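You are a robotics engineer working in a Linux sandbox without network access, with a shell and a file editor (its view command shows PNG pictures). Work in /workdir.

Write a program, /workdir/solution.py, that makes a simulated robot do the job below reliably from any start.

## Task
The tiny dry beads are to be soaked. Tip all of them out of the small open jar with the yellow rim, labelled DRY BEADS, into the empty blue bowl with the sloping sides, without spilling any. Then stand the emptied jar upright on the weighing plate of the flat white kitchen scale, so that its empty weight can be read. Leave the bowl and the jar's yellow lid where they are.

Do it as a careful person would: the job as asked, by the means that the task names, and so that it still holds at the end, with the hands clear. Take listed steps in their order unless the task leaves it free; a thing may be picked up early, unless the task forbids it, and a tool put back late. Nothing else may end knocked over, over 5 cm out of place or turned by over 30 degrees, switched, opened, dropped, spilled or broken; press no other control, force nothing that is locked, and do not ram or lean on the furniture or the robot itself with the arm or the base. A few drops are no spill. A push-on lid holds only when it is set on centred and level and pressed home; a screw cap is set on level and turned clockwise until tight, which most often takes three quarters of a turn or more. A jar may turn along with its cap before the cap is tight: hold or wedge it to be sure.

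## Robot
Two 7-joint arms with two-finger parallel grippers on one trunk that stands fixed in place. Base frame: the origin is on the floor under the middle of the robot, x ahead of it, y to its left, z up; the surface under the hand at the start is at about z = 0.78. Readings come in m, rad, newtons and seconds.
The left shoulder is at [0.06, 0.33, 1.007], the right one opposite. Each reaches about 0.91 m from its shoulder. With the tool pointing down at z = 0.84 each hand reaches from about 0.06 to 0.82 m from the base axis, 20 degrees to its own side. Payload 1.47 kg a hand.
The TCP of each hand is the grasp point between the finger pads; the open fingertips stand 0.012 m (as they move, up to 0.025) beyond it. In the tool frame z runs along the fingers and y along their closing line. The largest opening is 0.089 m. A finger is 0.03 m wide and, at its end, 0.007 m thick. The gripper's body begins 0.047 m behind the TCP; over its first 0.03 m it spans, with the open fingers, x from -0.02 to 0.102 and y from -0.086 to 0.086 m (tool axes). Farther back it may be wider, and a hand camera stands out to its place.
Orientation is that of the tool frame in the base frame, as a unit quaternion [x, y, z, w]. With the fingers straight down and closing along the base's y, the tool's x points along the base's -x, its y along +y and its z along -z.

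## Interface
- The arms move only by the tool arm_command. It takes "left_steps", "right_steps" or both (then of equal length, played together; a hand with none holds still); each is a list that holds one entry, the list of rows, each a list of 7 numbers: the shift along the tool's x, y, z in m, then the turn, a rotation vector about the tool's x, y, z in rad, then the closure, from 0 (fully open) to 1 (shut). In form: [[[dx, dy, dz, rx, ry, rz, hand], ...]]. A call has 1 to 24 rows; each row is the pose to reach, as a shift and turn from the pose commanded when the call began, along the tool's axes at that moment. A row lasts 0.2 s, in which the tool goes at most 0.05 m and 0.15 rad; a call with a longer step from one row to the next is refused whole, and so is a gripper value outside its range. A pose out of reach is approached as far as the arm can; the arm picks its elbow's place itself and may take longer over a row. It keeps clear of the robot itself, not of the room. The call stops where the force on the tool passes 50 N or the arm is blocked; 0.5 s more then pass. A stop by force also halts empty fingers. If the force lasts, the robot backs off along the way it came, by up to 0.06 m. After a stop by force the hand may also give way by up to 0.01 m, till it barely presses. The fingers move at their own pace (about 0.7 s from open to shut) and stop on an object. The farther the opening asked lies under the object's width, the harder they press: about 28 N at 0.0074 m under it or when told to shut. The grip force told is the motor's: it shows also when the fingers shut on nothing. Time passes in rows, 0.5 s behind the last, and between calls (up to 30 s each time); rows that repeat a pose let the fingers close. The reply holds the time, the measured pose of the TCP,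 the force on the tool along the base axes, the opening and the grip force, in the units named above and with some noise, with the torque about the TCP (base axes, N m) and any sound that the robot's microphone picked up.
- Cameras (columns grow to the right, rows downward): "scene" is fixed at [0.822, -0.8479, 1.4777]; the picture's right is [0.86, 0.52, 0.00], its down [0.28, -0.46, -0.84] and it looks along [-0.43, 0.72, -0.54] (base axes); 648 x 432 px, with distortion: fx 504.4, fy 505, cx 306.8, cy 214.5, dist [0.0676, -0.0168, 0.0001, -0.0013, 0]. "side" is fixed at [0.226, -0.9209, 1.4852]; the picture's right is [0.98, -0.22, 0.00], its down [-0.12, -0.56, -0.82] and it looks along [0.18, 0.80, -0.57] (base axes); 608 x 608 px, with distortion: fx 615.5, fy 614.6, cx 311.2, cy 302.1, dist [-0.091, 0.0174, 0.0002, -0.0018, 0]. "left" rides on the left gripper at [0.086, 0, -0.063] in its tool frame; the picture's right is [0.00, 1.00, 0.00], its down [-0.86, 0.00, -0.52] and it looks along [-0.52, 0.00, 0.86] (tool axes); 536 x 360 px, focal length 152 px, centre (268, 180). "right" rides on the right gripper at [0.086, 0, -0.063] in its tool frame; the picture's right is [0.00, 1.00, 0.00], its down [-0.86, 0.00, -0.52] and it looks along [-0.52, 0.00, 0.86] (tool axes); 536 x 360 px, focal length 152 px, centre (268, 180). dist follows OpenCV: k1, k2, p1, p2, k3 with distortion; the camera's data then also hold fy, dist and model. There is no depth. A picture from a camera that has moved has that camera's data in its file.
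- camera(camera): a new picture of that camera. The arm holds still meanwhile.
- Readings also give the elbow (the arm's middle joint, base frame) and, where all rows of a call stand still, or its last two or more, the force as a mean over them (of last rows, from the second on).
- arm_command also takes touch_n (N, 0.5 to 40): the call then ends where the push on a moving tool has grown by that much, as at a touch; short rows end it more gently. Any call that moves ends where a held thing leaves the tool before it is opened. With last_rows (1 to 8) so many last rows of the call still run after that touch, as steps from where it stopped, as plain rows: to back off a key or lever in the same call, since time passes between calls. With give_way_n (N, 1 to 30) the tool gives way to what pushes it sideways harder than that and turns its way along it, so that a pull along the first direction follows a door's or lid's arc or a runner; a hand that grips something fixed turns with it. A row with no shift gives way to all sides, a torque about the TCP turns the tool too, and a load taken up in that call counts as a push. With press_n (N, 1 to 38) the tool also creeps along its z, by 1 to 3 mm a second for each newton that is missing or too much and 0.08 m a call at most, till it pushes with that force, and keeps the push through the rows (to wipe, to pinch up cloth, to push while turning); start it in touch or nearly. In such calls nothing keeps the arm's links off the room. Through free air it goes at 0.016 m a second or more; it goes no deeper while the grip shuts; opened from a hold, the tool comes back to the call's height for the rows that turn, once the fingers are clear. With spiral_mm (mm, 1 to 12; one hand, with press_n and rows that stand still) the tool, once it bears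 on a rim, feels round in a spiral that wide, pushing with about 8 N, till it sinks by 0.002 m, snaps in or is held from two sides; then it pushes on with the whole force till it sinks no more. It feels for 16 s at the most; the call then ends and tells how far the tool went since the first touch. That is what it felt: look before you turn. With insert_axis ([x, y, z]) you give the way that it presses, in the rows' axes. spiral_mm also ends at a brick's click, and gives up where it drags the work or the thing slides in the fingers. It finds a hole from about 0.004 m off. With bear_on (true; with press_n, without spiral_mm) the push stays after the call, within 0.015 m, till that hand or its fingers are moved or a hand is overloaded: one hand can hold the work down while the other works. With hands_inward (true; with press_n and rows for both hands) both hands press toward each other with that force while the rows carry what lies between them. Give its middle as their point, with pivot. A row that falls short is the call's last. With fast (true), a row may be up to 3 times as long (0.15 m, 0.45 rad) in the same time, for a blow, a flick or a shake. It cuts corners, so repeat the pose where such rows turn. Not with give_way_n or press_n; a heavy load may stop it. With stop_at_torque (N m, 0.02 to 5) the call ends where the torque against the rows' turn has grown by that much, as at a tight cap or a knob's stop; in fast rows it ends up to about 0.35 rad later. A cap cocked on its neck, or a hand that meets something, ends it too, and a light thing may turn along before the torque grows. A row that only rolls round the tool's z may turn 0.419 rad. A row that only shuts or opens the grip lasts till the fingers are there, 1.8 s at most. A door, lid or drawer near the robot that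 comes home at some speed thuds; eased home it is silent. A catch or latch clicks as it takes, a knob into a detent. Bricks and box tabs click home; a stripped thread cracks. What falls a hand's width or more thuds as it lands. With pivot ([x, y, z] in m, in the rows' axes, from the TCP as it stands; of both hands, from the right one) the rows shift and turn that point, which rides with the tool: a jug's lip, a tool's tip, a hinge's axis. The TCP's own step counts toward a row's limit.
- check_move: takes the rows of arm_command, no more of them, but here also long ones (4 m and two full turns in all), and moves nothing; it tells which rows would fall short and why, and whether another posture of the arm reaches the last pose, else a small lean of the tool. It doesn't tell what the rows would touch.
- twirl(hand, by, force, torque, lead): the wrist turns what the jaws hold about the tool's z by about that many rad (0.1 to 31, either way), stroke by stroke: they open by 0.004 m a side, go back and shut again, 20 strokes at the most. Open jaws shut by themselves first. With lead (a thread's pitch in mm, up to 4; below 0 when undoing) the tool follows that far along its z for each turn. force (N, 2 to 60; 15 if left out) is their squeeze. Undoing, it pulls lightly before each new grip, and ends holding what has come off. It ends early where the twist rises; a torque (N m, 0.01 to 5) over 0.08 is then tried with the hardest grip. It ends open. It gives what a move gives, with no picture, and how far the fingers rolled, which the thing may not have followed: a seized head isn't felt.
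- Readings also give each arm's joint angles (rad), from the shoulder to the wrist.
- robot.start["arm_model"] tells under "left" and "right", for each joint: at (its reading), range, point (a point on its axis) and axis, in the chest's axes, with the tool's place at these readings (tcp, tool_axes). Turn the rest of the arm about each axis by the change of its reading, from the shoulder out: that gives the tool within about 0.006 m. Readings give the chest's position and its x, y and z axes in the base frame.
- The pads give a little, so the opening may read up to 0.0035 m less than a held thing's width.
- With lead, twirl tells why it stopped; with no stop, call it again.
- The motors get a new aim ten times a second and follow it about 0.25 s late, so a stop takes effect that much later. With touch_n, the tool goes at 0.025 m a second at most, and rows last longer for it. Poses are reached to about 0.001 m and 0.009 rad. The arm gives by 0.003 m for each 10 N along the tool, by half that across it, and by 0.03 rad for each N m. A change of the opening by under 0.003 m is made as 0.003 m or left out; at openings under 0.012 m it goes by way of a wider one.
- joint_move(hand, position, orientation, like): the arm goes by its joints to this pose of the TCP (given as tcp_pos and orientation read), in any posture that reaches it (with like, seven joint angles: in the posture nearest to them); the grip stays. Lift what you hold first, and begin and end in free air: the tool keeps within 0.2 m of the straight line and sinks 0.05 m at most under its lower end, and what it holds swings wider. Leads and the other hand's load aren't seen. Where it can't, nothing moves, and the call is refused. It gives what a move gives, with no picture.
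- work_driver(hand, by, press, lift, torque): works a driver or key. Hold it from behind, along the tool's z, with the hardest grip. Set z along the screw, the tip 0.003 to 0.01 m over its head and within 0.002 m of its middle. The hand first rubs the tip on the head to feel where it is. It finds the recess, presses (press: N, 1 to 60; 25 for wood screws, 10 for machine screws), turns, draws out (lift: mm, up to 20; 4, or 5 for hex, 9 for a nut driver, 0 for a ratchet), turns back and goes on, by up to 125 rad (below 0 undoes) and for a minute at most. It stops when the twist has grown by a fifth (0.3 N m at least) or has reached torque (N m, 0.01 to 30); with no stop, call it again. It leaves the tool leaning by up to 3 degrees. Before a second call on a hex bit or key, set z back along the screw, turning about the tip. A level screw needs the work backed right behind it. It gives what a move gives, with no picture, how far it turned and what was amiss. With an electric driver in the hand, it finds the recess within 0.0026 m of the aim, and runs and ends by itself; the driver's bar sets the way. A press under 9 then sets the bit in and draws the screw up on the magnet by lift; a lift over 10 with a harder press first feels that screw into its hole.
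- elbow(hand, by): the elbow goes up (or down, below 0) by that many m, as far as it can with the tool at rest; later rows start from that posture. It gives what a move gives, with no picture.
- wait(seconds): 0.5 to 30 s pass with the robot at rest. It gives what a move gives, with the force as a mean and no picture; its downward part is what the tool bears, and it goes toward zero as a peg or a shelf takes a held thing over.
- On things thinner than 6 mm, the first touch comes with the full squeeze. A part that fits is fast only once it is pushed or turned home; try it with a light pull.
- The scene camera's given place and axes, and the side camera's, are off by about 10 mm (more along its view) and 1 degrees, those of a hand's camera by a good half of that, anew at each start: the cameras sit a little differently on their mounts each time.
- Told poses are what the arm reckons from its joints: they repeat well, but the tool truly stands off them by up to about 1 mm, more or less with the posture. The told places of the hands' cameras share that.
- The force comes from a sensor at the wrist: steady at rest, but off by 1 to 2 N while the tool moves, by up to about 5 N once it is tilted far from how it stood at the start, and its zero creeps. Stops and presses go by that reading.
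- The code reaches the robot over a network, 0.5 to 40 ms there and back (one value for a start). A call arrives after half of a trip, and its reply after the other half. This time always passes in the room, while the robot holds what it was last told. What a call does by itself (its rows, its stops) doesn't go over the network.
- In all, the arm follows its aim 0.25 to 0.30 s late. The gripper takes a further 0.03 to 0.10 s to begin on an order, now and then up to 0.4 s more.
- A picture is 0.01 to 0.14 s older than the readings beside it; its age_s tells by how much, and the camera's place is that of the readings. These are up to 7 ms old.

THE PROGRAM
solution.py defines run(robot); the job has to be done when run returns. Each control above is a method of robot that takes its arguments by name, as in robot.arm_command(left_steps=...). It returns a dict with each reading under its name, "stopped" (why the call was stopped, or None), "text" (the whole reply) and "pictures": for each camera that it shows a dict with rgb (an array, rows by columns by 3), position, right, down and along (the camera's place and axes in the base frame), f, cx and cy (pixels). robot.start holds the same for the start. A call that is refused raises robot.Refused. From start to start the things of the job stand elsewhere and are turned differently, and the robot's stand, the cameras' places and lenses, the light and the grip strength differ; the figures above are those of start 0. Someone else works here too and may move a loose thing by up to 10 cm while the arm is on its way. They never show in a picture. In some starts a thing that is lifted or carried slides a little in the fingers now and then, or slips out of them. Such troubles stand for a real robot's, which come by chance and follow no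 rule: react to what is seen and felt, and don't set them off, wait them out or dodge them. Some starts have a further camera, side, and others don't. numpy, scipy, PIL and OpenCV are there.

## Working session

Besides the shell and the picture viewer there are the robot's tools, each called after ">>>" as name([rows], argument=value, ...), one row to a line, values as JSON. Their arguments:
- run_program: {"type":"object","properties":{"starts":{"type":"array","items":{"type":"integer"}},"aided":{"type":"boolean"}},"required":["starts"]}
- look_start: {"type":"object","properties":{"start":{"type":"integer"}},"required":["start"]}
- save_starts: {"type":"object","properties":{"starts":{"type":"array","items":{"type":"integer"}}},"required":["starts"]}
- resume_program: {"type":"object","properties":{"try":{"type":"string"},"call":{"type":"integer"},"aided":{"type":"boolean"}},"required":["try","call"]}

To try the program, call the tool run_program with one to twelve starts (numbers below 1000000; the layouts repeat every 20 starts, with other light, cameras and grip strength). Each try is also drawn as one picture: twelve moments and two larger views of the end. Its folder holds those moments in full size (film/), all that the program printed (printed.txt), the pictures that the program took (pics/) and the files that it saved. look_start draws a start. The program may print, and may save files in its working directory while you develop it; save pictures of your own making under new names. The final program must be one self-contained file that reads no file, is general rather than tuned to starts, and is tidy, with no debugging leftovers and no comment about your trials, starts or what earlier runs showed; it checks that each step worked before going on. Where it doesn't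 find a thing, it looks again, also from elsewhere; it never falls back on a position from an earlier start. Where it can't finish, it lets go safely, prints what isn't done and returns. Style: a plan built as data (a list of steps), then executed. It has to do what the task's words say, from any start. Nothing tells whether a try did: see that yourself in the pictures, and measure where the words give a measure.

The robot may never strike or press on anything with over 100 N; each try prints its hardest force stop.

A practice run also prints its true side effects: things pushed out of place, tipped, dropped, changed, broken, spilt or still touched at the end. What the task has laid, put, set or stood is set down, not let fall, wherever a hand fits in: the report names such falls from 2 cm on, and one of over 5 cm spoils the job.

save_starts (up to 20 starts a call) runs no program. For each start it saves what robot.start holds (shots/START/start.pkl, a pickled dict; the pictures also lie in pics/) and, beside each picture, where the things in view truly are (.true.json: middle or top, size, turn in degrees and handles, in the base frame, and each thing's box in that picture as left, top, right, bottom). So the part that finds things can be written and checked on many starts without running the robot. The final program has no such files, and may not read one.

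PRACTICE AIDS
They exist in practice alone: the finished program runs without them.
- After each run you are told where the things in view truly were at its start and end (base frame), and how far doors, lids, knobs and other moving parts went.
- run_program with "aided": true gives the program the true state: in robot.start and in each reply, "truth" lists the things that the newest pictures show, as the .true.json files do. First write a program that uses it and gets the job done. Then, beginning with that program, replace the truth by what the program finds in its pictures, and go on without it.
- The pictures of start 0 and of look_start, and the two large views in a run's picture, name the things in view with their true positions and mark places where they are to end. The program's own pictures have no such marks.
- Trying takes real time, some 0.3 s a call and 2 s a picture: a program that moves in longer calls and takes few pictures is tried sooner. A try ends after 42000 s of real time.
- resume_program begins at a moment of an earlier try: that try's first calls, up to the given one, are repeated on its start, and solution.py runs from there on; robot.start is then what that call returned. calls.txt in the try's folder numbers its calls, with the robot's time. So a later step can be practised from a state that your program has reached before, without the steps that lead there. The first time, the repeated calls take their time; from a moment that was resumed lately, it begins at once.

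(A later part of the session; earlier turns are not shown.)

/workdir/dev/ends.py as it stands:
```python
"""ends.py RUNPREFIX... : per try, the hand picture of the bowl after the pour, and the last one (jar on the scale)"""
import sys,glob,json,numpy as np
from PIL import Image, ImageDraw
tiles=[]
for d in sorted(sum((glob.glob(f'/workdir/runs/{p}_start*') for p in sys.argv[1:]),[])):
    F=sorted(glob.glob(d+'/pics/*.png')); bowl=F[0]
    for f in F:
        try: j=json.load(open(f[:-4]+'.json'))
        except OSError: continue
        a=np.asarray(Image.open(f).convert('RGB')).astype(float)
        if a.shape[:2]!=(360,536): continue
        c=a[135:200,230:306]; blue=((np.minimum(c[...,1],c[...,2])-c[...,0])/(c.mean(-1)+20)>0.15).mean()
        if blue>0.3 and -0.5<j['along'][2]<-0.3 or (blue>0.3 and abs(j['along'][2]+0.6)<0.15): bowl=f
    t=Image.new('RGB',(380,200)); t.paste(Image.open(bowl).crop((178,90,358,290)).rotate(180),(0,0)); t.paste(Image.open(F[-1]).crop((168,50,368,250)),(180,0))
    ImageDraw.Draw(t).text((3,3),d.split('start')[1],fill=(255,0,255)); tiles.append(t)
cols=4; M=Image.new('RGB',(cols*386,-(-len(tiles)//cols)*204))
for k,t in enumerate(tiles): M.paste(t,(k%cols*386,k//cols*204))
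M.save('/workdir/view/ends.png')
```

View /workdir/view/s.png

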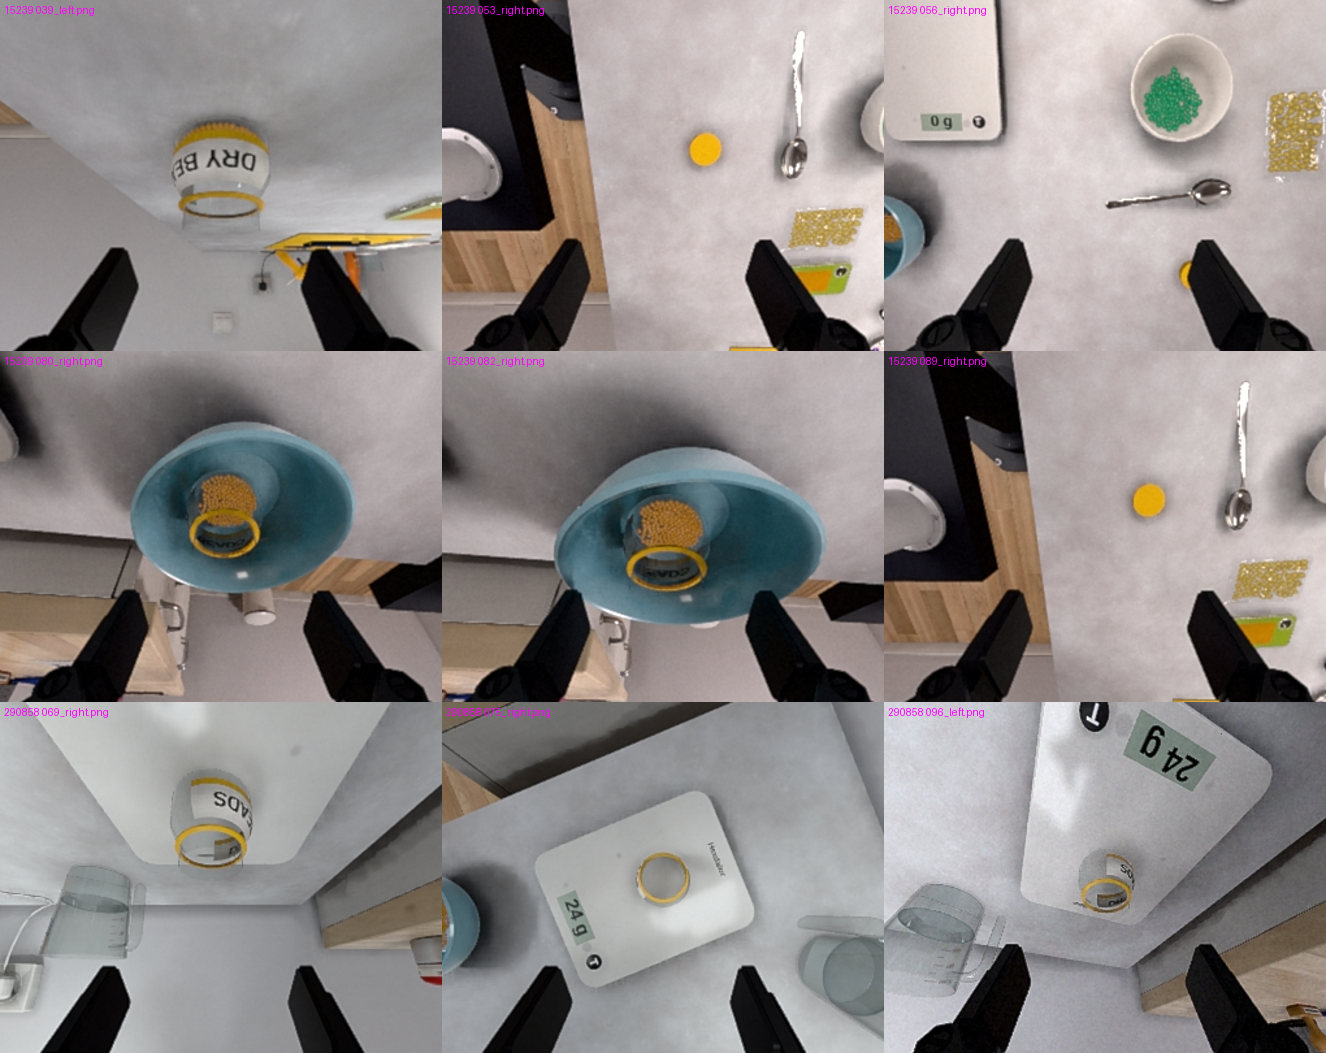

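```bash
cd /workdir && python3 dev/ends.py 021 && cat dev/p_job.py
```

```text
# ---------------------------------------------------------------- the job

Step = namedtuple("Step", "what action arguments", defaults=[()])


def strain(margin):
    """The cost of a margin: nothing from 1 up, and steep toward 0."""
    return np.maximum(1 - margin, 0) ** 2 + 3 * np.maximum(0.3 - margin, 0)


class Job:
    """What is known of the things and what is done so far, with the steps and plans that do the rest."""

    def __init__(self, robot):
        self.arms = [Arm(robot, "right", -1), Arm(robot, "left", 1)]
        self.jar = self.bowl = self.scale = self.room = None
        self.lean, self.least_lift = POURING_LEAN, LOW_LIFT
        self.poured = self.weighed = False

    # What stands where.

    def plate(self):
        return on_scale(self.scale, PLATE[None])[0]

    def off_scale(self, places):
        """How far places lie outside the scale's outline; below 0 inside it."""
        offset = places - on_scale(self.scale, SCALE_OUTLINE.mean(0)[None])[0]
        local = stack(*(dot(offset, toward(self.scale[2] + turn)) for turn in (0, np.pi / 2)))
        return (abs(local) - np.ptp(SCALE_OUTLINE, axis=0) / 2).max(-1)

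    def clearance(self, poses, balls, bowl=True, scale=True):
        """The room around the hand, with or without the bowl and the scale as obstacles."""
        cells = self.room.cells
        return self.room.clearance(poses, balls, np.maximum(
            bowl * (gap(cells, self.bowl) < BOWL_RADIUS + 0.003) * (BOWL_HEIGHT + 0.005),
            scale * (self.off_scale(cells) < 0.003) * (SCALE_HEIGHT + 0.001)))

    def footing(self, places):
        """Places brought to the height of the table or, where that stands, of the scale."""
        return stack(places[..., 0], places[..., 1], TABLE + SCALE_HEIGHT * (self.off_scale(places) < 0))

    def see_jar(self, view, place, reach):
        """The likeliest foot of the jar within reach of a place, and its score."""
        return spot_jars([view], self.footing, around(place, reach))[0]

    def give_room(self, arm):
        for other in self.arms:
            if other is not arm:
                other.park()

    def look_over(self, arm, place, slant=0.0):
        """A close view of a place, from as near to the given slant off the vertical as the arm can."""
        self.give_room(arm)
        heading, lean = grid(arm.side * HEADINGS, rad(np.arange(-40, 41, 10))).reshape(-1, 2).T
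        poses = pose_of(place * [1, 1, 0] + FLIGHT * UP, heading, lean)
        camera, sight = tool_axes(poses) @ CAMERA_PLACE, lean + rad(22)
        back = (FLIGHT + camera[:, 2] - place[2]) * np.tan(sight)
        poses[:, :2] -= (camera + back[:, None] * toward(heading))[:, :2]
        cost = strain(arm.ease(poses)) + (sight - slant) ** 2 + 0.03 * abs(heading - arm.pose()[3])
        arm.fly(poses[cost.argmin()])
        return arm.look()

    def nearest_arm(self, place):
        return min(self.arms, key=lambda arm: gap(arm.shoulder, place))

    def survey(self):
        """Look over the table with both hands, then from other places, until everything is found."""
        pictures = {arm: [] for arm in self.arms}
        for lookouts in LOOKOUTS:
            for arm in self.arms:
                self.give_room(arm)
                for lookout in lookouts:
                    arm.fly(arm.station(*lookout))
                    pictures[arm].append(arm.picture())
                if arm.mount is None:
                    arm.mount = calibrate(pictures[arm])
            missing = self.take_stock(pictures)
            if not missing:
                return
        raise Hitch(f"{missing} could not be made out")

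    def take_stock(self, pictures):
        """Note the things and the clutter that the pictures show. Returns what is missing, if anything."""
        if any(arm.mount is None for arm in self.arms):
            return "the fingertips"
        views = [View(picture, arm.mount) for arm in self.arms for picture in pictures[arm]]
        (bowl, bowl_seen), (scale, scale_seen) = spot_bowl(views), spot_scale(views)
        if bowl_seen < BOWL_SEEN:
            return "the blue bowl"
        if scale_seen < SCALE_SEEN:
            return "the scale"
        self.bowl, self.scale, self.room = bowl, scale, Room(views)
        off_bowl, off_scale = gap(self.room.cells, bowl) - BOWL_RADIUS, self.off_scale(self.room.cells)
        self.room.disregard((off_bowl < 0.035) | (off_scale < 0.03) | (off_bowl + off_scale < 0.11))
        for place, _ in spot_jars(views, self.footing):
            arm = self.nearest_arm(place)
            if gap(place, arm.shoulder) < 0.85:
                foot, score = self.see_jar(self.look_over(arm, place, rad(40)), place, 0.08)
                if score >= JAR_SEEN:
                    self.jar = foot
                    self.room.disregard(gap(self.room.cells, foot) < 0.05)
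                    return None
        return "the jar"

    # Which way the hand points. A stop is (cost, upright pose) for each of the HEADINGS.

    def standing_stop(self, arm, foot, lean):
        """The hand around a jar that stands at a place, or at each of several."""
        foot = foot[..., None, :]
        low, high = (grip_pose(foot, arm.side * HEADINGS, lean, lift) for lift in (0.0, 0.08))
        room = self.clearance(low, HAND, scale=foot[..., 2].max() < TABLE + 0.01)
        return strain(np.minimum(arm.ease(low), arm.ease(high))) + strain(room / 0.025), low

    def pouring_stop(self, arm):
        """The hand that tips the jar over the bowl."""
        poses = pour_pose(self.bowl, arm.side * HEADINGS[:, None], POURING_LEAN, TIPS)
        room = self.clearance(poses, HAND, bowl=False)
        return strain(arm.ease(poses).min(1)) + strain(room.min(1) / 0.02), poses[:, 0]

    @staticmethod
    def easiest_way(arm, stops):
        """The cost of the easiest way through stops, and the pose at each."""
        total, ways = stops[0][0], [[pose] for pose in stops[0][1]]
        for (_, before), (cost, poses) in zip(stops, stops[1:]):
            line = np.linspace(before[:, None], poses[None], 8)[1:-1] + [0, 0, 0.03, 0, 0]
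            turn = abs(before[:, None, 3] - poses[None, :, 3])
            through = total[:, None] + 0.5 * strain(arm.ease(line).min(0)) + 0.03 * turn
            ways = [ways[k] + [pose] for k, pose in zip(through.argmin(0), poses)]
            total = through.min(0) + cost
        return total.min(), ways[total.argmin()]

    def next_pose(self, arm, stop):
        """The pose at a stop that the hand best goes on to from where it is."""
        return self.easiest_way(arm, [(np.zeros(1), arm.pose()[None]), stop])[1][1]

    def errand(self, arm, source, pour, target):
        """The cost, and the first pose, of taking the jar from source to target, pouring on the way or not."""
        options = [self.easiest_way(arm, [self.standing_stop(arm, source, lean),
                                          *([self.pouring_stop(arm)] if pour else []),
                                          self.standing_stop(arm, target, lean)])
                   for lean in ([POURING_LEAN] if pour else CARRYING_LEANS)]
        cost, poses = min(options, key=lambda option: option[0])
        return cost, poses[0]

    def open_spot(self, arms, near):
        """A place on the open table that all these arms reach well, near the places given."""
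        cells = self.room.cells[::3, ::3].reshape(-1, 3)
        room = np.minimum.reduce([self.room.open_table[::3, ::3].ravel(), self.off_scale(cells),
                                  gap(cells, self.bowl) - BOWL_RADIUS])
        roomy = room >= min(0.04, room.max())
        cells, room = cells[roomy], room[roomy]
        cost = strain(room / 0.11) + sum(gap(cells, place) for place in near)
        for arm in arms:
            cost += self.standing_stop(arm, cells, POURING_LEAN)[0].min(1)
        return cells[cost.argmin()]

    def low_way(self, arm, goal):
        """Poses that take the upright jar to above a goal, round things rather than high over them."""
        start, share = arm.pose(), np.linspace(0, 1, 41)[:, None]
        aside = np.cross(UP, unit((goal - start)[:3] * [1, 1, 0]))
        ways = []
        for bow, lag in grid(np.arange(-0.18, 0.19, 0.03), [-0.3, 0, 0.3]).reshape(-1, 2):
            way = start + share * (goal - start)
            way[:, :3] += min(1, 5 * gap(start, goal)) * bow * np.sin(np.pi * share) * aside
            way[:, 3:4] += lag * np.sin(np.pi * share) * (goal[3] - start[3])
            ways.append(way)
        ways, lifts = np.array(ways), np.arange(self.least_lift, 0.16, 0.01)
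        ways[..., 2] = TABLE + GRIP_HEIGHT
        clear = self.clearance(ways[:, :, None] + np.outer(lifts, [0, 0, 1, 0, 0]), np.r_[HAND, HELD_JAR]) > 0.008
        lift = np.where(clear.any(-1), lifts[clear.argmax(-1)], lifts[-1])
        lift = ndimage.uniform_filter1d(ndimage.maximum_filter1d(lift, 5), 3)
        ways[..., 2] += lift
        near_edge = Room.lookup(self.room.open_table, ways[..., :3], Room.CELL) < 0.04
        lengths = gap(ways[:, 1:], ways[:, :-1])
        cost = (lengths * (1 + 3 * near_edge[:, 1:] + 60 * (lift[:, 1:] - lifts[0]))).sum(1)
        return ways[np.argmin(cost + strain(arm.ease(ways).min(1)))]

    # The steps.

    def pick_up(self, arm, pour, target):
        """Grip the jar from the side that suits the rest of this hand's errand."""
        self.give_room(arm)
        self.weighed = False
        for _ in range(6):
            heading, self.lean = self.errand(arm, self.jar, pour, target)[1][3:]
            if self.close_in(arm, heading):
                break
        else:
            raise Hitch("the jar does not stay in one place")
        if arm.move([grip_pose(self.jar, heading, self.lean)], step=0.01, touch=3):
            raise Hitch("the hand met something beside the jar")
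        arm.set_fingers(SQUEEZE)
        if abs(arm.width() - HELD_WIDTH) > 0.005:
            arm.set_fingers(0.0)
            raise Hitch("the fingers did not close on the jar")

    def close_in(self, arm, heading):
        """Come down over the jar in stages; False if it turns out to stand elsewhere."""
        expected = self.jar
        arm.fly(grip_pose(expected, heading, self.lean, FLIGHT - expected[2] - GRIP_HEIGHT))
        self.jar, score = self.see_jar(arm.look(), expected, 0.14)
        if score < JAR_SEEN:
            raise Hitch("the jar is no longer where it was")
        if gap(self.jar, expected) > 0.02:
            return False
        for lift in (0.08, 0.05):
            if arm.move([grip_pose(self.jar, heading, self.lean, lift)], step=0.015, touch=3):
                raise Hitch("the hand met something over the jar")
            foot, score = self.see_jar(arm.look(), self.jar, 0.01)
            if score < GLIMPSED or gap(foot, self.jar) > 0.008:
                return False
        return True

    def carry(self, arm, goal):
        """Take the upright jar to a pose at least as high as the goal. After a blocked way it is carried high."""
        way = self.low_way(arm, goal)
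        way[-1, 2] = max(way[-1, 2], goal[2])
        try:
            if way[0, 2] > arm.pose()[2] + 0.005:
                arm.move(way[:1], step=0.015)
            arm.move(way[1:], step=0.02, turn=0.09)
        except Hitch:
            if arm.holding():
                self.least_lift = HIGH_LIFT
            raise

    def pour(self, arm):
        """Tip the jar slowly about its lip, low over the bowl, and see that the beads lie in there."""
        barred = np.zeros(len(HEADINGS))
        for _ in range(5):
            cost, poses = self.pouring_stop(arm)
            heading = self.next_pose(arm, (cost + barred, poses))[3]
            way = pour_pose(self.bowl, heading, self.lean, TIPS)
            self.carry(arm, way[0])
            if not arm.can_follow(way):
                barred += 20 * (abs(arm.side * HEADINGS - heading) < rad(12))
            elif self.aim(arm, way):
                break
        else:
            raise Hitch("there is no good way to tip the jar over the bowl")
        arm.move(way[4:6], turn=0.05)
        arm.move(way[6:], turn=0.02)
        arm.wait(1.5)
        arm.move(way[-2:0:-1], turn=0.1)
        self.poured = bead_share(arm.look(), self.bowl - BOWL_DEPTH * UP, 0.03) > 0.03
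        arm.move(way[:1], turn=0.1)
        if not self.poured:
            raise Hitch("no beads are seen in the bowl")

    def aim(self, arm, way):
        """Tip the jar part of the way, watching the bowl; False, and upright again, if that has moved."""
        for part in (way[1:3], way[3:4]):
            arm.move(part, step=0.015, turn=0.08)
            bowl, score = spot_bowl([arm.look()], around(self.bowl))
            if score < GLIMPSED or gap(bowl, self.bowl) > 0.012:
                arm.move(way[1::-1] + [0, 0, 0.02, 0, 0], step=0.015, turn=0.08)
                if score < GLIMPSED:
                    raise Hitch("the bowl is not under the jar")
                self.bowl = bowl
                return False
        return True

    def weigh(self, arm):
        """Take the jar to the scale, see that it is still there, and stand the jar on its plate."""
        for _ in range(4):
            plate = self.plate()
            heading = self.next_pose(arm, self.standing_stop(arm, plate, self.lean))[3]
            self.carry(arm, grip_pose(plate - 0.08 * toward(heading), heading, self.lean, 0.03))
            scale, score = spot_scale([arm.look()], around(self.scale))
            if score < SCALE_SEEN:
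                raise Hitch("the scale is no longer where it was")
            if gap(on_scale(scale, PLATE[None])[0], plate) < 0.02:
                return self.set_down(arm, plate, heading)
            self.scale = scale
        raise Hitch("the scale does not stay in one place")

    def set_down(self, arm, foot, heading=None):
        """Stand the jar at a place by touch, let go, and see that it stays standing."""
        if heading is None:
            heading = self.next_pose(arm, self.standing_stop(arm, foot, self.lean))[3]
        self.carry(arm, grip_pose(foot, heading, self.lean))
        if not arm.move([grip_pose(foot, heading, self.lean, -0.010)], step=0.004, touch=2):
            raise Hitch("nothing was felt under the jar")
        if arm.pose()[2] > foot[2] + GRIP_HEIGHT + 0.03:
            raise Hitch("something is in the way under the jar")
        arm.set_fingers(0.0)
        arm.rise()
        self.jar, score = self.see_jar(arm.look(), foot, 0.03)
        if score < JAR_SEEN:
            raise Hitch("the jar is not seen standing where it was put")

    def check_jar(self, arm):
        """Look into the jar from above: it has to be empty and well within the plate."""
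        view = self.look_over(arm, self.jar)
        scale, score = spot_scale([view], around(self.scale))
        self.scale = scale if score >= SCALE_SEEN else self.scale
        self.jar, score = self.see_jar(view, self.jar, 0.03)
        if bead_share(view, self.jar + RING_HEIGHT * UP, 0.012) > 0.02:
            self.poured = False
            raise Hitch("beads are left in the jar")
        self.weighed = score >= JAR_SEEN and gap(self.jar, self.plate()) < PLATE_HALF - JAR_RADIUS
        if not self.weighed:
            raise Hitch("the jar does not stand on the weighing plate")

    def let_go(self):
        """Stand a held jar down on the open table, at a new spot each time, and lift the open hands away."""
        for arm in self.arms:
            if arm.holding():
                pose = arm.pose() + [0, 0, 0.015, 0, 0]
                spot = self.open_spot([arm], [pose])
                self.room.open_table[gap(self.room.cells, spot) < 0.06] = 0
                arm.move([pose, [*pose[:4], self.lean]], turn=0.07)
                self.set_down(arm, spot)
            if arm.closure:
                arm.set_fingers(0.0)
            arm.rise()

    def clear_hands(self):
        for arm in self.arms:
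            arm.park()

    # The plans.

    def preparation(self):
        return [Step("free the hands", self.let_go), Step("find the jar, the bowl and the scale", self.survey)]

    def plan(self):
        """The steps that are left, with one hand if it reaches everything well, else with both in turn."""
        pour, plate = not self.poured, self.plate()
        spot = self.open_spot(self.arms, [self.bowl if pour else self.jar, plate])
        shares = [[(arm, self.jar, pour, plate)] for arm in self.arms]
        shares += [[(first, self.jar, pour and early, spot), (second, spot, pour and not early, plate)]
                   for first, second in (self.arms, self.arms[::-1]) for early in (True, False)]
        errands = min(shares, key=lambda share: sum(
            self.errand(*errand)[0] + 0.5 + 0.2 * (k > 0 and errand[2]) for k, errand in enumerate(share)))
        steps = []
        for arm, _, pours, target in errands:
            steps.append(Step("pick up the jar", self.pick_up, (arm, pours, target)))
            if pours:
                steps.append(Step("tip the beads into the bowl", self.pour, (arm,)))
            if target is spot:
                steps.append(Step("stand the jar where the other hand reaches it", self.set_down, (arm, spot)))
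        return steps + [Step("stand the jar on the scale", self.weigh, (arm,)),
                        Step("confirm that the empty jar stands on the scale", self.check_jar, (arm,))]

    def retreat(self):
        return [Step("free the hands", self.let_go), Step("take the hands clear", self.clear_hands)]


def execute(robot, steps):
    """Carry out steps in their order; False as soon as one does not work."""
    for step in steps:
        try:
            step.action(*step.arguments)
        except (Hitch, robot.Refused) as trouble:
            print(f"Could not {step.what}: {trouble}.")
            return False
    return True


def run(robot):
    job = Job(robot)
    for _ in range(ATTEMPTS):
        if execute(robot, job.preparation()) and execute(robot, job.plan()):
            break
    clear = execute(robot, job.retreat())
    goals = {"tipping all the beads into the bowl": job.poured, "standing the jar on the scale": job.weighed,
             "taking the hands clear": clear}
    undone = [goal for goal, done in goals.items() if not done]
    if undone:
        print(f"Not done: {', '.join(undone)}.")
    else:
        print("Done: the beads are in the bowl, and the empty jar stands on the scale.")
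```

```bash
cd /workdir && cat dev/p_see.py
```

```text
"""Tip the dry beads into the blue bowl, then stand the emptied jar on the kitchen scale.

Everything is found with the hand cameras. The job is planned as a list of steps, each of which
checks its own result; after a step that did not work, the hands are freed, the table is looked
over again and what is left is planned anew.

A hand pose is (x, y, z, heading, lean): the fingers close along a level line, and with a positive
lean they point toward the heading while the camera hangs low behind them. Lowering the lean of a
hand that holds the jar tips the jar.
"""
from collections import namedtuple

import cv2
import numpy as np
from scipy import ndimage
from scipy.optimize import least_squares
from scipy.spatial.transform import Rotation

rad = np.radians
UP = np.array([0.0, 0.0, 1.0])
ATTEMPTS = 8

# The table's height, and the corners of the area that is searched. All lengths are in metres.
TABLE = 0.78
AREA = np.array([[0.10, -0.70], [1.05, 0.50]])

# The things. Heights count from what a thing stands on; the ring is the jar's yellow rim.
JAR_RADIUS, RING_RADIUS, RING_HEIGHT = 0.028, 0.022, 0.040
BOWL_RADIUS, BOWL_HEIGHT, BOWL_DEPTH = 0.066, 0.059, 0.053
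SCALE_HEIGHT, PLATE_HALF = 0.018, 0.070

# Places on the scale, from its button: x away from the reader, y to the reader's left.
SCALE_OUTLINE = np.array([[-0.025, -0.030], [0.195, 0.140]])
DISPLAY = np.array([[-0.011, 0.026], [0.011, 0.084]])
PLATE = np.array([0.103, 0.055])

# The least scores for a thing in plain view, and for one that shows edge-on or half hidden.
JAR_SEEN, BOWL_SEEN, SCALE_SEEN = 0.38, 0.30, 0.30
GLIMPSED = 0.15

# The hand camera's mount, and four corners of the open fingertips, in the tool frame.
CAMERA_PLACE = np.array([0.0858, 0.0, -0.0628])
CAMERA_AXES = np.array([[0, 1, 0], [-0.8562, 0, -0.5167], [-0.5167, 0, 0.8562]])
FINGER_CORNERS = np.array([[0.0182, -0.0474, 0.0081], [-0.0106, -0.0442, 0.0089],
                           [0.0182, 0.0474, 0.0081], [-0.0106, 0.0442, 0.0089]])

# The right half of what the open gripper hides in that camera's picture, in pixels from its centre.
GRIPPER_OUTLINE = np.array([[0, 126], [80, 126], [48, 52], [50, 22], [86, 22], [118, 80], [242, 180], [0, 180]])

# The left shoulder and the arm's links.
SHOULDER = np.array([0.06, 0.33, 1.007])
UPPER_ARM, FOREARM, FOREARM_KINK, WRIST_OFFSET, FLANGE = 0.2977, 0.3512, 0.2225, 0.076, 0.247

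# The hand, and the jar in it (as gripped, and slid down), as balls (x, y, z, radius) in the tool frame.
HAND = np.array([[0.008, -0.048, 0.008, 0.012], [0.008, 0.048, 0.008, 0.012], [0, -0.066, -0.055, 0.022],
                 [0, 0.066, -0.055, 0.022], [0.087, 0, -0.075, 0.020], [-0.035, 0, -0.100, 0.025],
                 [0, 0, -0.080, 0.040], [0, 0, -0.130, 0.045], [0, 0, -0.190, 0.045], [0, 0, -0.260, 0.050]])
HELD_JAR = np.array([[0, 0, 0.008, 0.034], [0.008, 0, 0.017, 0.034]])

# The empty hand travels at FLIGHT or higher. Beyond LAMP_X the wrist keeps below LAMP_Z.
FLIGHT, LAMP_X, LAMP_Z = 0.93, 0.58, 1.21

# Poses of the left hand (angles in degrees): out of the way, and two rounds of looks over the table.
PARK = (0.29, 0.56, 1.08, 150, 0)
LOOKOUTS = [[(0.42, 0.34, 1.02, 90, -10), (0.58, 0.16, 1.00, 180, -25), (0.42, 0.08, 1.02, 90, -10)],
            [(0.34, 0.42, 0.98, 110, -10), (0.54, 0.30, 0.96, 180, -25), (0.52, 0.00, 0.96, 70, 0),
             (0.32, 0.10, 0.98, 90, -10)]]

# The grip: its place on the jar, the closure asked, and the opening with and without the jar.
GRIP_HEIGHT, GRIP_BACK = 0.032, 0.005
SQUEEZE, HELD_WIDTH, EMPTY_WIDTH = 0.48, 0.055, 0.048

# The headings and leans to choose from, and how far the jar is lifted at the least.
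HEADINGS = rad(np.arange(-60, 421, 7.5))
POURING_LEAN, CARRYING_LEANS = rad(42), rad([22, 32, 42])
LOW_LIFT, HIGH_LIFT = 0.025, 0.115

# The pour: the stages of the tip, the jar's lip in the tool frame, how far it stays short of the
# bowl's middle, and its height over the rim by tip.
TIPS = rad([0, 20, 40, 60, 80, 100, 115, 128, 140])
LIP, LIP_SHORT = np.array([-0.029, 0, -0.001]), 0.008
LIP_OVER_RIM = rad([0, 40, 80, 128, 140]), [0.076, 0.066, 0.037, 0.034, 0.044]


# ---------------------------------------------------------------- geometry

def unit(v):
    return v / np.maximum(np.linalg.norm(v, axis=-1, keepdims=True), 1e-9)


def dot(a, b):
    return (a * b).sum(-1)


def stack(*parts):
    return np.stack(np.broadcast_arrays(*parts), -1)


def toward(heading):
    return stack(np.cos(heading), np.sin(heading), 0.0)


def angle_about(axis, a, b):
    return np.arctan2(dot(np.cross(a, b), axis), dot(a, b))


def nearest_turn(angle, near):
    return angle + 2 * np.pi * np.round((near - angle) / (2 * np.pi))


def gap(a, b):
    """Level distance between two places."""
    return np.linalg.norm(a[..., :2] - b[..., :2], axis=-1)


def circle(radius, count=24):
    return radius * toward(np.linspace(0, 2 * np.pi, count, endpoint=False))


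def frame(corners, grow, count=6):
    """Points along the sides of a rectangle that is grown by a margin, its corners left out."""
    (x0, y0), (x1, y1) = corners
    share = np.linspace(0.15, 0.85, count)
    xs, ys = x0 + share * (x1 - x0), y0 + share * (y1 - y0)
    return np.concatenate([stack(xs, y0 - grow), stack(xs, y1 + grow),
                           stack(x0 - grow, ys), stack(x1 + grow, ys)])


def grid(*ticks):
    return np.stack(np.meshgrid(*ticks, indexing="ij"), -1)


def refine(score, guess, span):
    """The best value within span of guess and its score, by ever finer grids."""
    best, span = np.array(guess, float), np.array(span, float)
    for count in (13, 5, 5, 5):
        offsets = [np.linspace(-s, s, count if s else 1) for s in span]
        trials = best + grid(*offsets).reshape(-1, len(span))
        scores = score(trials)
        best, span = trials[np.argmax(scores)], span * 2 / (count - 1)
    return best, scores.max()


def plane(area, height, step):
    return grid(*(np.arange(low, high, step) for low, high in area.T), [height])[:, :, 0]


def around(place, reach=0.14):
    return place[:2] + [[-reach], [reach]]


def peaks(score, area, height, step, count):
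    """The highest local maxima of a score over a level area, best first."""
    places = plane(area, height, step)
    scores = np.concatenate([score(strip) for strip in np.array_split(places, len(places) // 40 + 1)])
    top = scores == ndimage.maximum_filter(scores, int(0.05 / step))
    return places[top][np.argsort(-scores[top])[:count]]


# ---------------------------------------------------------------- seeing

def calibrate(pictures):
    """How a hand camera sits on its mount (shift and turn), from where it sees the fingertips."""
    corner, zoom = np.array([130, 180]), 4
    grey = np.max([p["rgb"].mean(2) for p in pictures], 0)[corner[1]:290, corner[0]:406]
    dark = cv2.resize(grey, None, fx=zoom, fy=zoom) < np.percentile(grey, [5, 60]).mean()
    labels, _ = ndimage.label(cv2.morphologyEx(np.uint8(dark), cv2.MORPH_OPEN, np.ones((13, 13))))
    fingers = [np.nonzero(labels == k + 1) for k in np.argsort(np.bincount(labels.flat)[1:])[-2:]]
    if len(fingers) < 2:
        return None
    marks = []
    for (v, u), inward in zip(sorted(fingers, key=lambda f: f[1].mean()), (1, -1)):
        depth = np.where(v < v.min() + 40 * zoom, inward * u, -np.inf)
        marks += [[u[v < v.min() + 10].mean() + 0.5, v.min()],
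                  [inward * depth.max() + (inward > 0), v[depth > depth.max() - zoom].mean() + 0.5]]
    seen = corner + np.array(marks) / zoom - [pictures[0]["cx"], pictures[0]["cy"]]

    def misfit(mount):
        local = (FINGER_CORNERS - CAMERA_PLACE) @ CAMERA_AXES.T - mount[:3]
        local = local @ Rotation.from_rotvec(mount[3:]).as_matrix()
        pixels = pictures[0]["f"] * local[:, :2] / local[:, 2:]
        return np.r_[(pixels - seen).ravel() / 0.3, mount / [0.004, 0.004, 0.008, 0.009, 0.009, 0.009]]

    fit = least_squares(misfit, np.zeros(6), x_scale=0.005)
    return fit.x if fit.cost < 30 else None


class View:
    """A hand camera's picture as colour features, balanced on the white of the gripper's body."""

    def __init__(self, picture, mount):
        told = np.array([picture[k] for k in ("right", "down", "along")])
        self.origin = picture["position"] + mount[:3] @ told
        self.axes = Rotation.from_rotvec(mount[3:]).as_matrix().T @ told
        self.focal, self.centre = picture["f"], np.array([picture["cx"], picture["cy"]]) - 0.5
        rgb = np.float32(picture["rgb"])
        white = np.median(rgb[325:355, 200:336], (0, 1)) + 1
        red, green, blue = cv2.split(rgb * (white.mean() / white))
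        level = (red + green + blue) / 3 + 20
        for side in (-1, 1):
            cv2.fillPoly(level, [np.int32(self.centre + GRIPPER_OUTLINE * [side, 1])], np.nan)
        self.light = np.log(level)
        self.yellow = (np.minimum(red, green) - blue) / level
        self.blue = (np.minimum(green, blue) - red) / level
        self.green = (green - (red + blue) / 2) / level

    def project(self, points):
        """Pixels of points, and the pixels to a metre there."""
        local = (points - self.origin) @ self.axes.T
        scale = self.focal / np.maximum(local[..., 2:], 1e-3)
        return self.centre + local[..., :2] * scale, scale

    def read(self, feature, pixels):
        """A feature at pixels; NaN outside the picture and on the gripper."""
        flat = np.float32(pixels).reshape(1, -1, 2)
        parts = [cv2.remap(feature, flat[:, k:k + 30000], None, cv2.INTER_LINEAR, borderValue=np.nan)
                 for k in range(0, flat.shape[1], 30000)]
        return np.concatenate(parts, 1).reshape(pixels.shape[:-1])

    def at(self, feature, points):
        return self.read(feature, self.project(points)[0])


def pooled(views, evidence):
    """Mean evidence over the views and the last axis; what is hardly in view scores low."""
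    total = seen = 0.0
    for view in views:
        values = evidence(view)
        total += np.nansum(values, -1) / values.shape[-1]
        seen += np.isfinite(values).mean(-1)
    return total / np.maximum(seen, min(len(views), 2))


def ring_score(views, centres, ring=circle(RING_RADIUS)):
    """How well a thin yellow ring shows around each centre, up to 1."""
    def evidence(view):
        pixels, scale = view.project(centres[..., None, :] + ring)
        along = unit(np.roll(pixels, -1, -2) - np.roll(pixels, 1, -2))
        across = along[..., ::-1] * [1, -1] * np.maximum(0.005 * scale, 2.0)
        one, middle, other = (view.read(view.yellow, pixels + k * across) for k in (-1, 0, 1))
        ridge = middle - 0.8 * np.maximum(one, other) - 0.2 * np.minimum(one, other)
        return np.tanh(np.maximum(ridge, -0.05) / 0.35)
    return pooled(views, evidence)


def bowl_score(views, centres):
    """How well the edge of a blue disc shows around each centre, up to 1."""
    def evidence(view):
        inner, outer = (view.at(view.blue, centres[..., None, :] + circle(BOWL_RADIUS + d, 36))
                        for d in (-0.005, 0.005))
        return np.tanh((np.maximum(inner, 0) - np.maximum(outer, 0)) / 0.25)
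    return pooled(views, evidence)


def on_scale(poses, points):
    """Base-frame places of points on scales that stand at poses (button x, y and yaw)."""
    ahead, left = toward(poses[..., 2:]), toward(poses[..., 2:] + np.pi / 2)
    button = stack(poses[..., 0], poses[..., 1], TABLE + SCALE_HEIGHT)
    return button[..., None, :] + ahead * points[:, :1] + left * points[:, 1:2]


def button_score(views, centres):
    """How well a dark button on a light ground shows at each centre, up to 1."""
    def evidence(view):
        inner, outer = (view.at(view.light, centres[..., None, :] + circle(r, 8)) for r in (0.006, 0.015))
        return np.tanh((outer.min(-1, keepdims=True) - inner) / 0.6)
    return pooled(views, evidence)


def scale_score(views, poses):
    """How well the scale's button, greenish display and outline show at each pose, up to 1."""
    def step(view, feature, corners):
        inner, outer = (view.at(feature, on_scale(poses, frame(corners, d))) for d in (-0.004, 0.004))
        return inner - outer
    button = button_score(views, on_scale(poses, np.zeros((1, 2)))[..., 0, :])
    display = pooled(views, lambda view: np.tanh(step(view, view.green, DISPLAY) / 0.06))
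    outline = pooled(views, lambda view: np.tanh(step(view, view.light, SCALE_OUTLINE) / 0.15))
    return (button + display + outline) / 3


def spot_jars(views, footing, area=AREA):
    """Where the jar may stand, as (foot, score), the likeliest first. Footing gives places their height."""
    def score(places):
        return ring_score(views, footing(places) + RING_HEIGHT * UP)
    found = [refine(score, p, [0.004, 0.004, 0]) for p in peaks(score, area, TABLE, 0.003, 4)]
    return [(footing(place), seen) for place, seen in sorted(found, key=lambda f: -f[1])]


def spot_bowl(views, area=AREA):
    """The middle of the bowl's rim, and its score."""
    def score(centres):
        return bowl_score(views, centres)
    return refine(score, peaks(score, area, TABLE + BOWL_HEIGHT, 0.005, 1)[0], [0.008, 0.008, 0])


def spot_scale(views, area=AREA):
    """The scale's pose (button x, y and yaw), and its score."""
    def score(poses):
        return scale_score(views, poses)
    buttons = peaks(lambda centres: button_score(views, centres), area, TABLE + SCALE_HEIGHT, 0.004, 12)
    poses = stack(buttons[:, :1], buttons[:, 1:2], rad(np.arange(-180, 180, 2))).reshape(-1, 3)
    return refine(score, poses[np.argmax(score(poses))], [0.005, 0.005, rad(4)])


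def bead_share(view, middle, radius):
    """The share of a level disc that shows the colour of the beads."""
    disc = np.concatenate([circle(r, 48) for r in np.linspace(0.1, 1, 12) * radius])
    return np.mean(view.at(view.yellow, middle + disc) > 0.3)
```

```bash
cd /workdir && cat dev/p_map.py dev/p_arm.py; cat dev/build.sh
```

```text
class Room:
    """How high things may stand, by cell. Where the views can't tell, the table counts as full to the
    height of TALLEST; beside it stands a CABINET, except in the robot's own space."""

    CELL, FINE = 0.01, 0.004
    TALLEST, CABINET, OWN_SPACE = 0.13, 0.09, 0.45

    def __init__(self, views):
        self.cells, self.distances = plane(AREA, TABLE, self.CELL), {}
        self.tabletop, filled = self.carve(views)
        self.open_table = ndimage.distance_transform_edt(~filled[..., 0], self.CELL)
        labels, _ = ndimage.label(filled[..., 0] & (self.cells[..., 0] < self.OWN_SPACE))
        filled[(labels > 0) & np.isin(labels, labels[0])] = False
        beside = self.CABINET + ndimage.distance_transform_edt(~self.tabletop) // 3 * self.CELL
        self.height = np.minimum(filled.sum(-1) * self.CELL, np.where(self.tabletop, self.TALLEST, beside))

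    def carve(self, views):
        """The tabletop, which is the rectangle round the largest bare patch, and the space that is
        filled: each column from the table up, until the views show bare table behind it."""
        verdicts = [self.judge(view, plane(AREA, TABLE, self.FINE)) for view in views]
        patches, _ = ndimage.label(self.wide(sum(verdicts) > 0))
        sizes = np.bincount(patches.flat)[patches] * (patches > 0) * self.FINE ** 2
        tabletop = np.outer((sizes == sizes.max()).any(1), (sizes == sizes.max()).any(0))
        bare = tabletop & (sizes > 0.005)
        voxels, votes = self.cells[:, :, None] + np.arange(0, self.TALLEST, self.CELL)[:, None] * UP, 0
        for view, verdict in zip(views, verdicts):
            rays = voxels - view.origin
            behind = view.origin + rays * (TABLE - view.origin[2]) / rays[..., 2:]
            votes += self.lookup(np.where(bare, verdict, -abs(verdict)), behind, self.FINE)
        return self.lookup(tabletop, self.cells, self.FINE), np.logical_and.accumulate(votes <= 0, -1)

    @staticmethod
    def lookup(image, points, step):
        index = np.rint((points[..., :2] - AREA[0]) / step).astype(int)
        return image[tuple(np.clip(index[..., k], 0, image.shape[k] - 1) for k in (0, 1))]

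    @staticmethod
    def judge(view, table):
        """A view's votes: 3 on wide stretches of plain grey, -1 on other things, 0 where it can't tell."""
        light, *colours = (view.at(cv2.GaussianBlur(feature, (0, 0), 1.0), table)
                           for feature in (view.light, view.yellow, view.blue, view.green))
        bend = np.abs(light - cv2.GaussianBlur(light, (0, 0), 1.5))
        shown = np.isfinite(bend) & (gap(table, view.origin) < 1.8 * (view.origin[2] - TABLE))
        shown &= ~ndimage.binary_dilation(light < np.nanpercentile(view.light, 75) - 1.0, iterations=3)
        grey = shown & (np.max(colours, 0) < 0.13)
        plain = grey & (bend < np.clip(7 * np.median(bend[grey]) if grey.any() else 0, 0.008, 0.025))
        return 4 * Room.wide(plain) - shown

    @staticmethod
    def wide(region):
        return ndimage.binary_opening(region, cv2.getStructuringElement(cv2.MORPH_ELLIPSE, (11, 11)))

    def disregard(self, cells):
        """Leave out what stands on these cells of the tabletop."""
        self.height[cells & self.tabletop] = 0

    def clearance(self, poses, balls, further):
        """The room left around balls that ride with the hand, among the clutter and further heights."""
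        height = np.maximum(self.height, further)
        key = height.tobytes()
        if key not in self.distances:
            free = np.arange(0, 0.35, self.CELL) >= height[..., None]
            self.distances[key] = ndimage.distance_transform_edt(free, self.CELL) - self.CELL / 2
        centres = poses[..., None, :3] + balls[:, :3] @ np.swapaxes(tool_axes(poses), -1, -2)
        index = np.moveaxis(centres - self.cells[0, 0], -1, 0) / self.CELL
        return (ndimage.map_coordinates(self.distances[key], index, order=1, mode="nearest") - balls[:, 3]).min(-1)


# ---------------------------------------------------------------- the arms

class Hitch(Exception):
    """A step did not work; the job is made safe and planned anew."""


def tool_axes(poses):
    """The tool's x, y and z axes, as columns."""
    ahead, sin, cos = toward(poses[..., 3]), np.sin(poses[..., 4:]), np.cos(poses[..., 4:])
    return np.stack([-ahead * cos - UP * sin, np.cross(UP, ahead), ahead * sin - UP * cos], -1)


def pose_of(place, heading, lean):
    return stack(place[..., 0], place[..., 1], place[..., 2], heading, lean)


def grip_pose(foot, heading, lean, lift=0.0):
    """The hand around a jar whose foot is lifted from a place."""
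    return pose_of(foot - GRIP_BACK * toward(heading) + np.multiply.outer(GRIP_HEIGHT + lift, UP), heading, lean)


def pour_pose(rim, heading, lean, tip):
    """The hand that holds the jar tipped, with its lip over the middle of the bowl."""
    pose = pose_of(rim - LIP_SHORT * toward(heading), heading, lean - tip)
    pose[..., 2] += np.interp(tip, *LIP_OVER_RIM)
    pose[..., :3] -= tool_axes(pose) @ LIP
    return pose


def between(keys, step, turn):
    """Evenly spaced poses along the lines through key poses, at most a step and a turn apart."""
    keys = np.array(keys, float)
    legs = np.diff(keys, axis=0)
    rows = np.maximum(np.linalg.norm(legs[:, :3], axis=1) / step, np.linalg.norm(legs[:, 3:], axis=1) / turn)
    marks = np.r_[0, np.cumsum(rows + 1e-6)]
    samples = np.linspace(0, marks[-1], int(marks[-1]) + 2)[1:]
    return stack(*(np.interp(samples, marks, values) for values in keys.T))


class Arm:
    """One arm with its hand and camera; side is 1 for the left and -1 for the right."""

    def __init__(self, robot, name, side):
        self.robot, self.name, self.side = robot, name, side
        self.shoulder = SHOULDER * [1, side, 1]
        self.reading, self.closure, self.mount = robot.start, 0.0, None

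    def bearing(self, place):
        return np.arctan2(place[..., 1] - self.shoulder[1], place[..., 0] - self.shoulder[0])

    def orientation(self):
        return Rotation.from_quat(self.reading[f"{self.name}_orientation"]).as_matrix()

    def pose(self):
        """The measured pose, its heading counted so that it tells how far the wrist is wound."""
        place, axes = np.array(self.reading[f"{self.name}_tcp_pos"]), self.orientation()
        heading = np.arctan2(-axes[0, 1], axes[1, 1])
        wound = self.bearing(place) + self.side * (np.pi + self.reading[f"{self.name}_joint angles"][6])
        return pose_of(place, nearest_turn(heading, wound), np.arctan2(-axes[2, 0], -axes[2, 2]))

    def wrist(self, poses):
        """The wrist's place from the shoulder, and its three joint angles, with the elbow up."""
        x, _, z = np.moveaxis(tool_axes(poses), -1, 0)
        wrist = flange = poses[..., :3] - FLANGE * z - self.shoulder
        for _ in range(10):
            span = np.clip(np.linalg.norm(wrist, axis=-1, keepdims=True), 0.08, UPPER_ARM + FOREARM - 1e-4)
            corner = np.arccos((FOREARM ** 2 + span ** 2 - UPPER_ARM ** 2) / (2 * FOREARM * span))
            slope, out = np.arcsin(unit(wrist)[..., 2:]) - corner - FOREARM_KINK, unit(wrist * [1, 1, 0])
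            forearm = out * np.cos(slope) + UP * np.sin(slope)
            aside = unit(forearm - dot(forearm, z)[..., None] * z)
            wrist = 0.4 * wrist + 0.6 * (flange - WRIST_OFFSET * aside)
        twist = -self.side * angle_about(forearm, np.cross(UP, out), np.cross(forearm, z))
        roll = -self.side * angle_about(z, aside, x)
        roll = nearest_turn(roll, self.side * (poses[..., 3] - self.bearing(poses)) - np.pi)
        return wrist, twist, np.arccos(np.clip(dot(forearm, z), -1, 1)), roll

    def ease(self, poses):
        """How easily the arm holds poses: 1 and more is easy, under 0 is beyond it."""
        wrist, twist, bend, roll = self.wrist(poses)
        span, back = np.linalg.norm(wrist, axis=-1), poses[..., :3] - FLANGE * tool_axes(poses)[..., 2]
        other = self.shoulder * [1, -1, 1]
        return np.minimum.reduce([
            (0.645 - span) / 0.035, (span - 0.17) / 0.08, (2.9 - abs(twist)) / 0.5,
            (bend - 0.2) / 0.4, (2.8 - bend) / 0.4, (3.0 - abs(roll)) / 0.4,
            (np.minimum(gap(back, other), gap(wrist + self.shoulder, other)) - 0.17) / 0.05,
            (wrist[..., 0] + 0.06) / 0.05,
            np.maximum(LAMP_X - back[..., 0], LAMP_Z - back[..., 2]) / 0.05])

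    def rows(self, poses):
        """Poses as the argument of a command."""
        axes = self.orientation()
        shifts = (poses[:, :3] - self.pose()[:3]) @ axes
        rows = np.c_[shifts, Rotation.from_matrix(axes.T @ tool_axes(poses)).as_rotvec()]
        lead_in = between([np.zeros(6), rows[0]], 0.049, 0.145)
        return {f"{self.name}_steps": [[[*row, self.closure] for row in np.r_[lead_in, rows[1:]].tolist()]]}

    def can_follow(self, poses):
        return f"{self.name} hand would fall short" not in self.robot.check_move(**self.rows(poses))

    def move(self, keys, step=0.045, turn=0.13, touch=None):
        """Go through key poses. Returns whether it felt a touch; raises if it ends short otherwise."""
        poses = between([self.pose(), *keys], step, turn)
        for part in np.array_split(poses, -(-len(poses) // 18)):
            self.reading = self.robot.arm_command(**self.rows(part), **({"touch_n": touch} if touch else {}))
            stopped, miss = self.reading["stopped"], abs(self.pose() - part[-1])
            if self.closure and not self.holding():
                raise Hitch("the jar left the fingers")
            if stopped and touch:
                return True
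            if stopped or miss[:3].max() > 0.008 or miss[3:].max() > 0.05:
                raise Hitch(f"the {self.name} hand did not get there: {stopped or 'it fell short'}")
        return False

    def rise(self, height=FLIGHT):
        pose = self.pose()
        if pose[2] < height - 0.005:
            self.move([pose_of(pose[:3] + (height - pose[2]) * UP, *pose[3:])], step=0.025)

    def swing(self, keys):
        """Poses through key poses on arcs about the shoulder."""
        polar = [np.r_[gap(k, self.shoulder), self.bearing(k), k[2:]] for k in keys]
        way = np.concatenate([np.linspace(a, b, 9)[1:] for a, b in zip(polar, polar[1:])])
        way[:, :2] = (self.shoulder + way[:, :1] * toward(way[:, 1]))[:, :2]
        return way

    def fly(self, goal):
        """Take the empty hand to a pose above all things, drawn in on the way where that is easier."""
        self.rise()
        start = self.pose()
        drawn = [pose_of((self.shoulder + 0.42 * toward(self.bearing(p))) * [1, 1, 0] + 0.96 * UP, p[3], 0.0)
                 for p in (start, goal)]
        direct, roundabout = self.swing([start, goal]), self.swing([start, *drawn, goal])
        easy = self.ease(direct).min() >= min(0.7, self.ease(roundabout).min() - 0.1)
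        try:
            self.move(direct if easy else roundabout)
        except Hitch:
            if self.reading["stopped"]:
                raise
            self.rise(0.99)
            self.go_by_joints(drawn[1] + [0, 0, 0.06, 0, 0])
            self.move([goal])
        if abs(np.sin(self.reading[f"{self.name}_joint angles"][1:3]).prod()) > 0.2:
            self.reading = self.robot.elbow(hand=self.name, by=0.1)

    def go_by_joints(self, goal):
        """Go to a pose in the posture with the elbow up."""
        posture = [-self.side * self.bearing(goal), 0, 0, 2, *self.wrist(goal)[1:]]
        self.reading = self.robot.joint_move(
            hand=self.name, position=goal[:3].tolist(), like=[float(q) for q in posture],
            orientation=Rotation.from_matrix(tool_axes(goal)).as_quat().tolist())

    def station(self, x, y, z, heading, lean):
        """A pose given for the left arm, in metres and degrees, mirrored for this one."""
        return np.array([x, self.side * y, z, self.side * rad(heading), rad(lean)])

    def park(self):
        if gap(self.pose(), self.station(*PARK)) > 0.02:
            self.fly(self.station(*PARK))

    def wait(self, seconds):
        self.reading = self.robot.wait(seconds=seconds)

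    def set_fingers(self, closure):
        self.closure = closure
        self.reading = self.robot.arm_command(**{f"{self.name}_steps": [[[0, 0, 0, 0, 0, 0, closure]]]})

    def holding(self):
        return self.closure > 0 and self.width() > EMPTY_WIDTH

    def width(self):
        return self.reading[f"{self.name}_gripper_width"]

    def picture(self):
        return self.robot.camera(camera=self.name)["pictures"][self.name]

    def look(self):
        return View(self.picture(), self.mount)
#!/bin/bash
cd /workdir; cat dev/p_see.py dev/p_map.py dev/p_arm.py dev/p_job.py > dev/clean.py
if [ "$1" = dev ]; then cat dev/clean.py dev/wrap.py $2 > solution.py; elif [ "$1" = final ]; then cp dev/clean.py solution.py; fi
```

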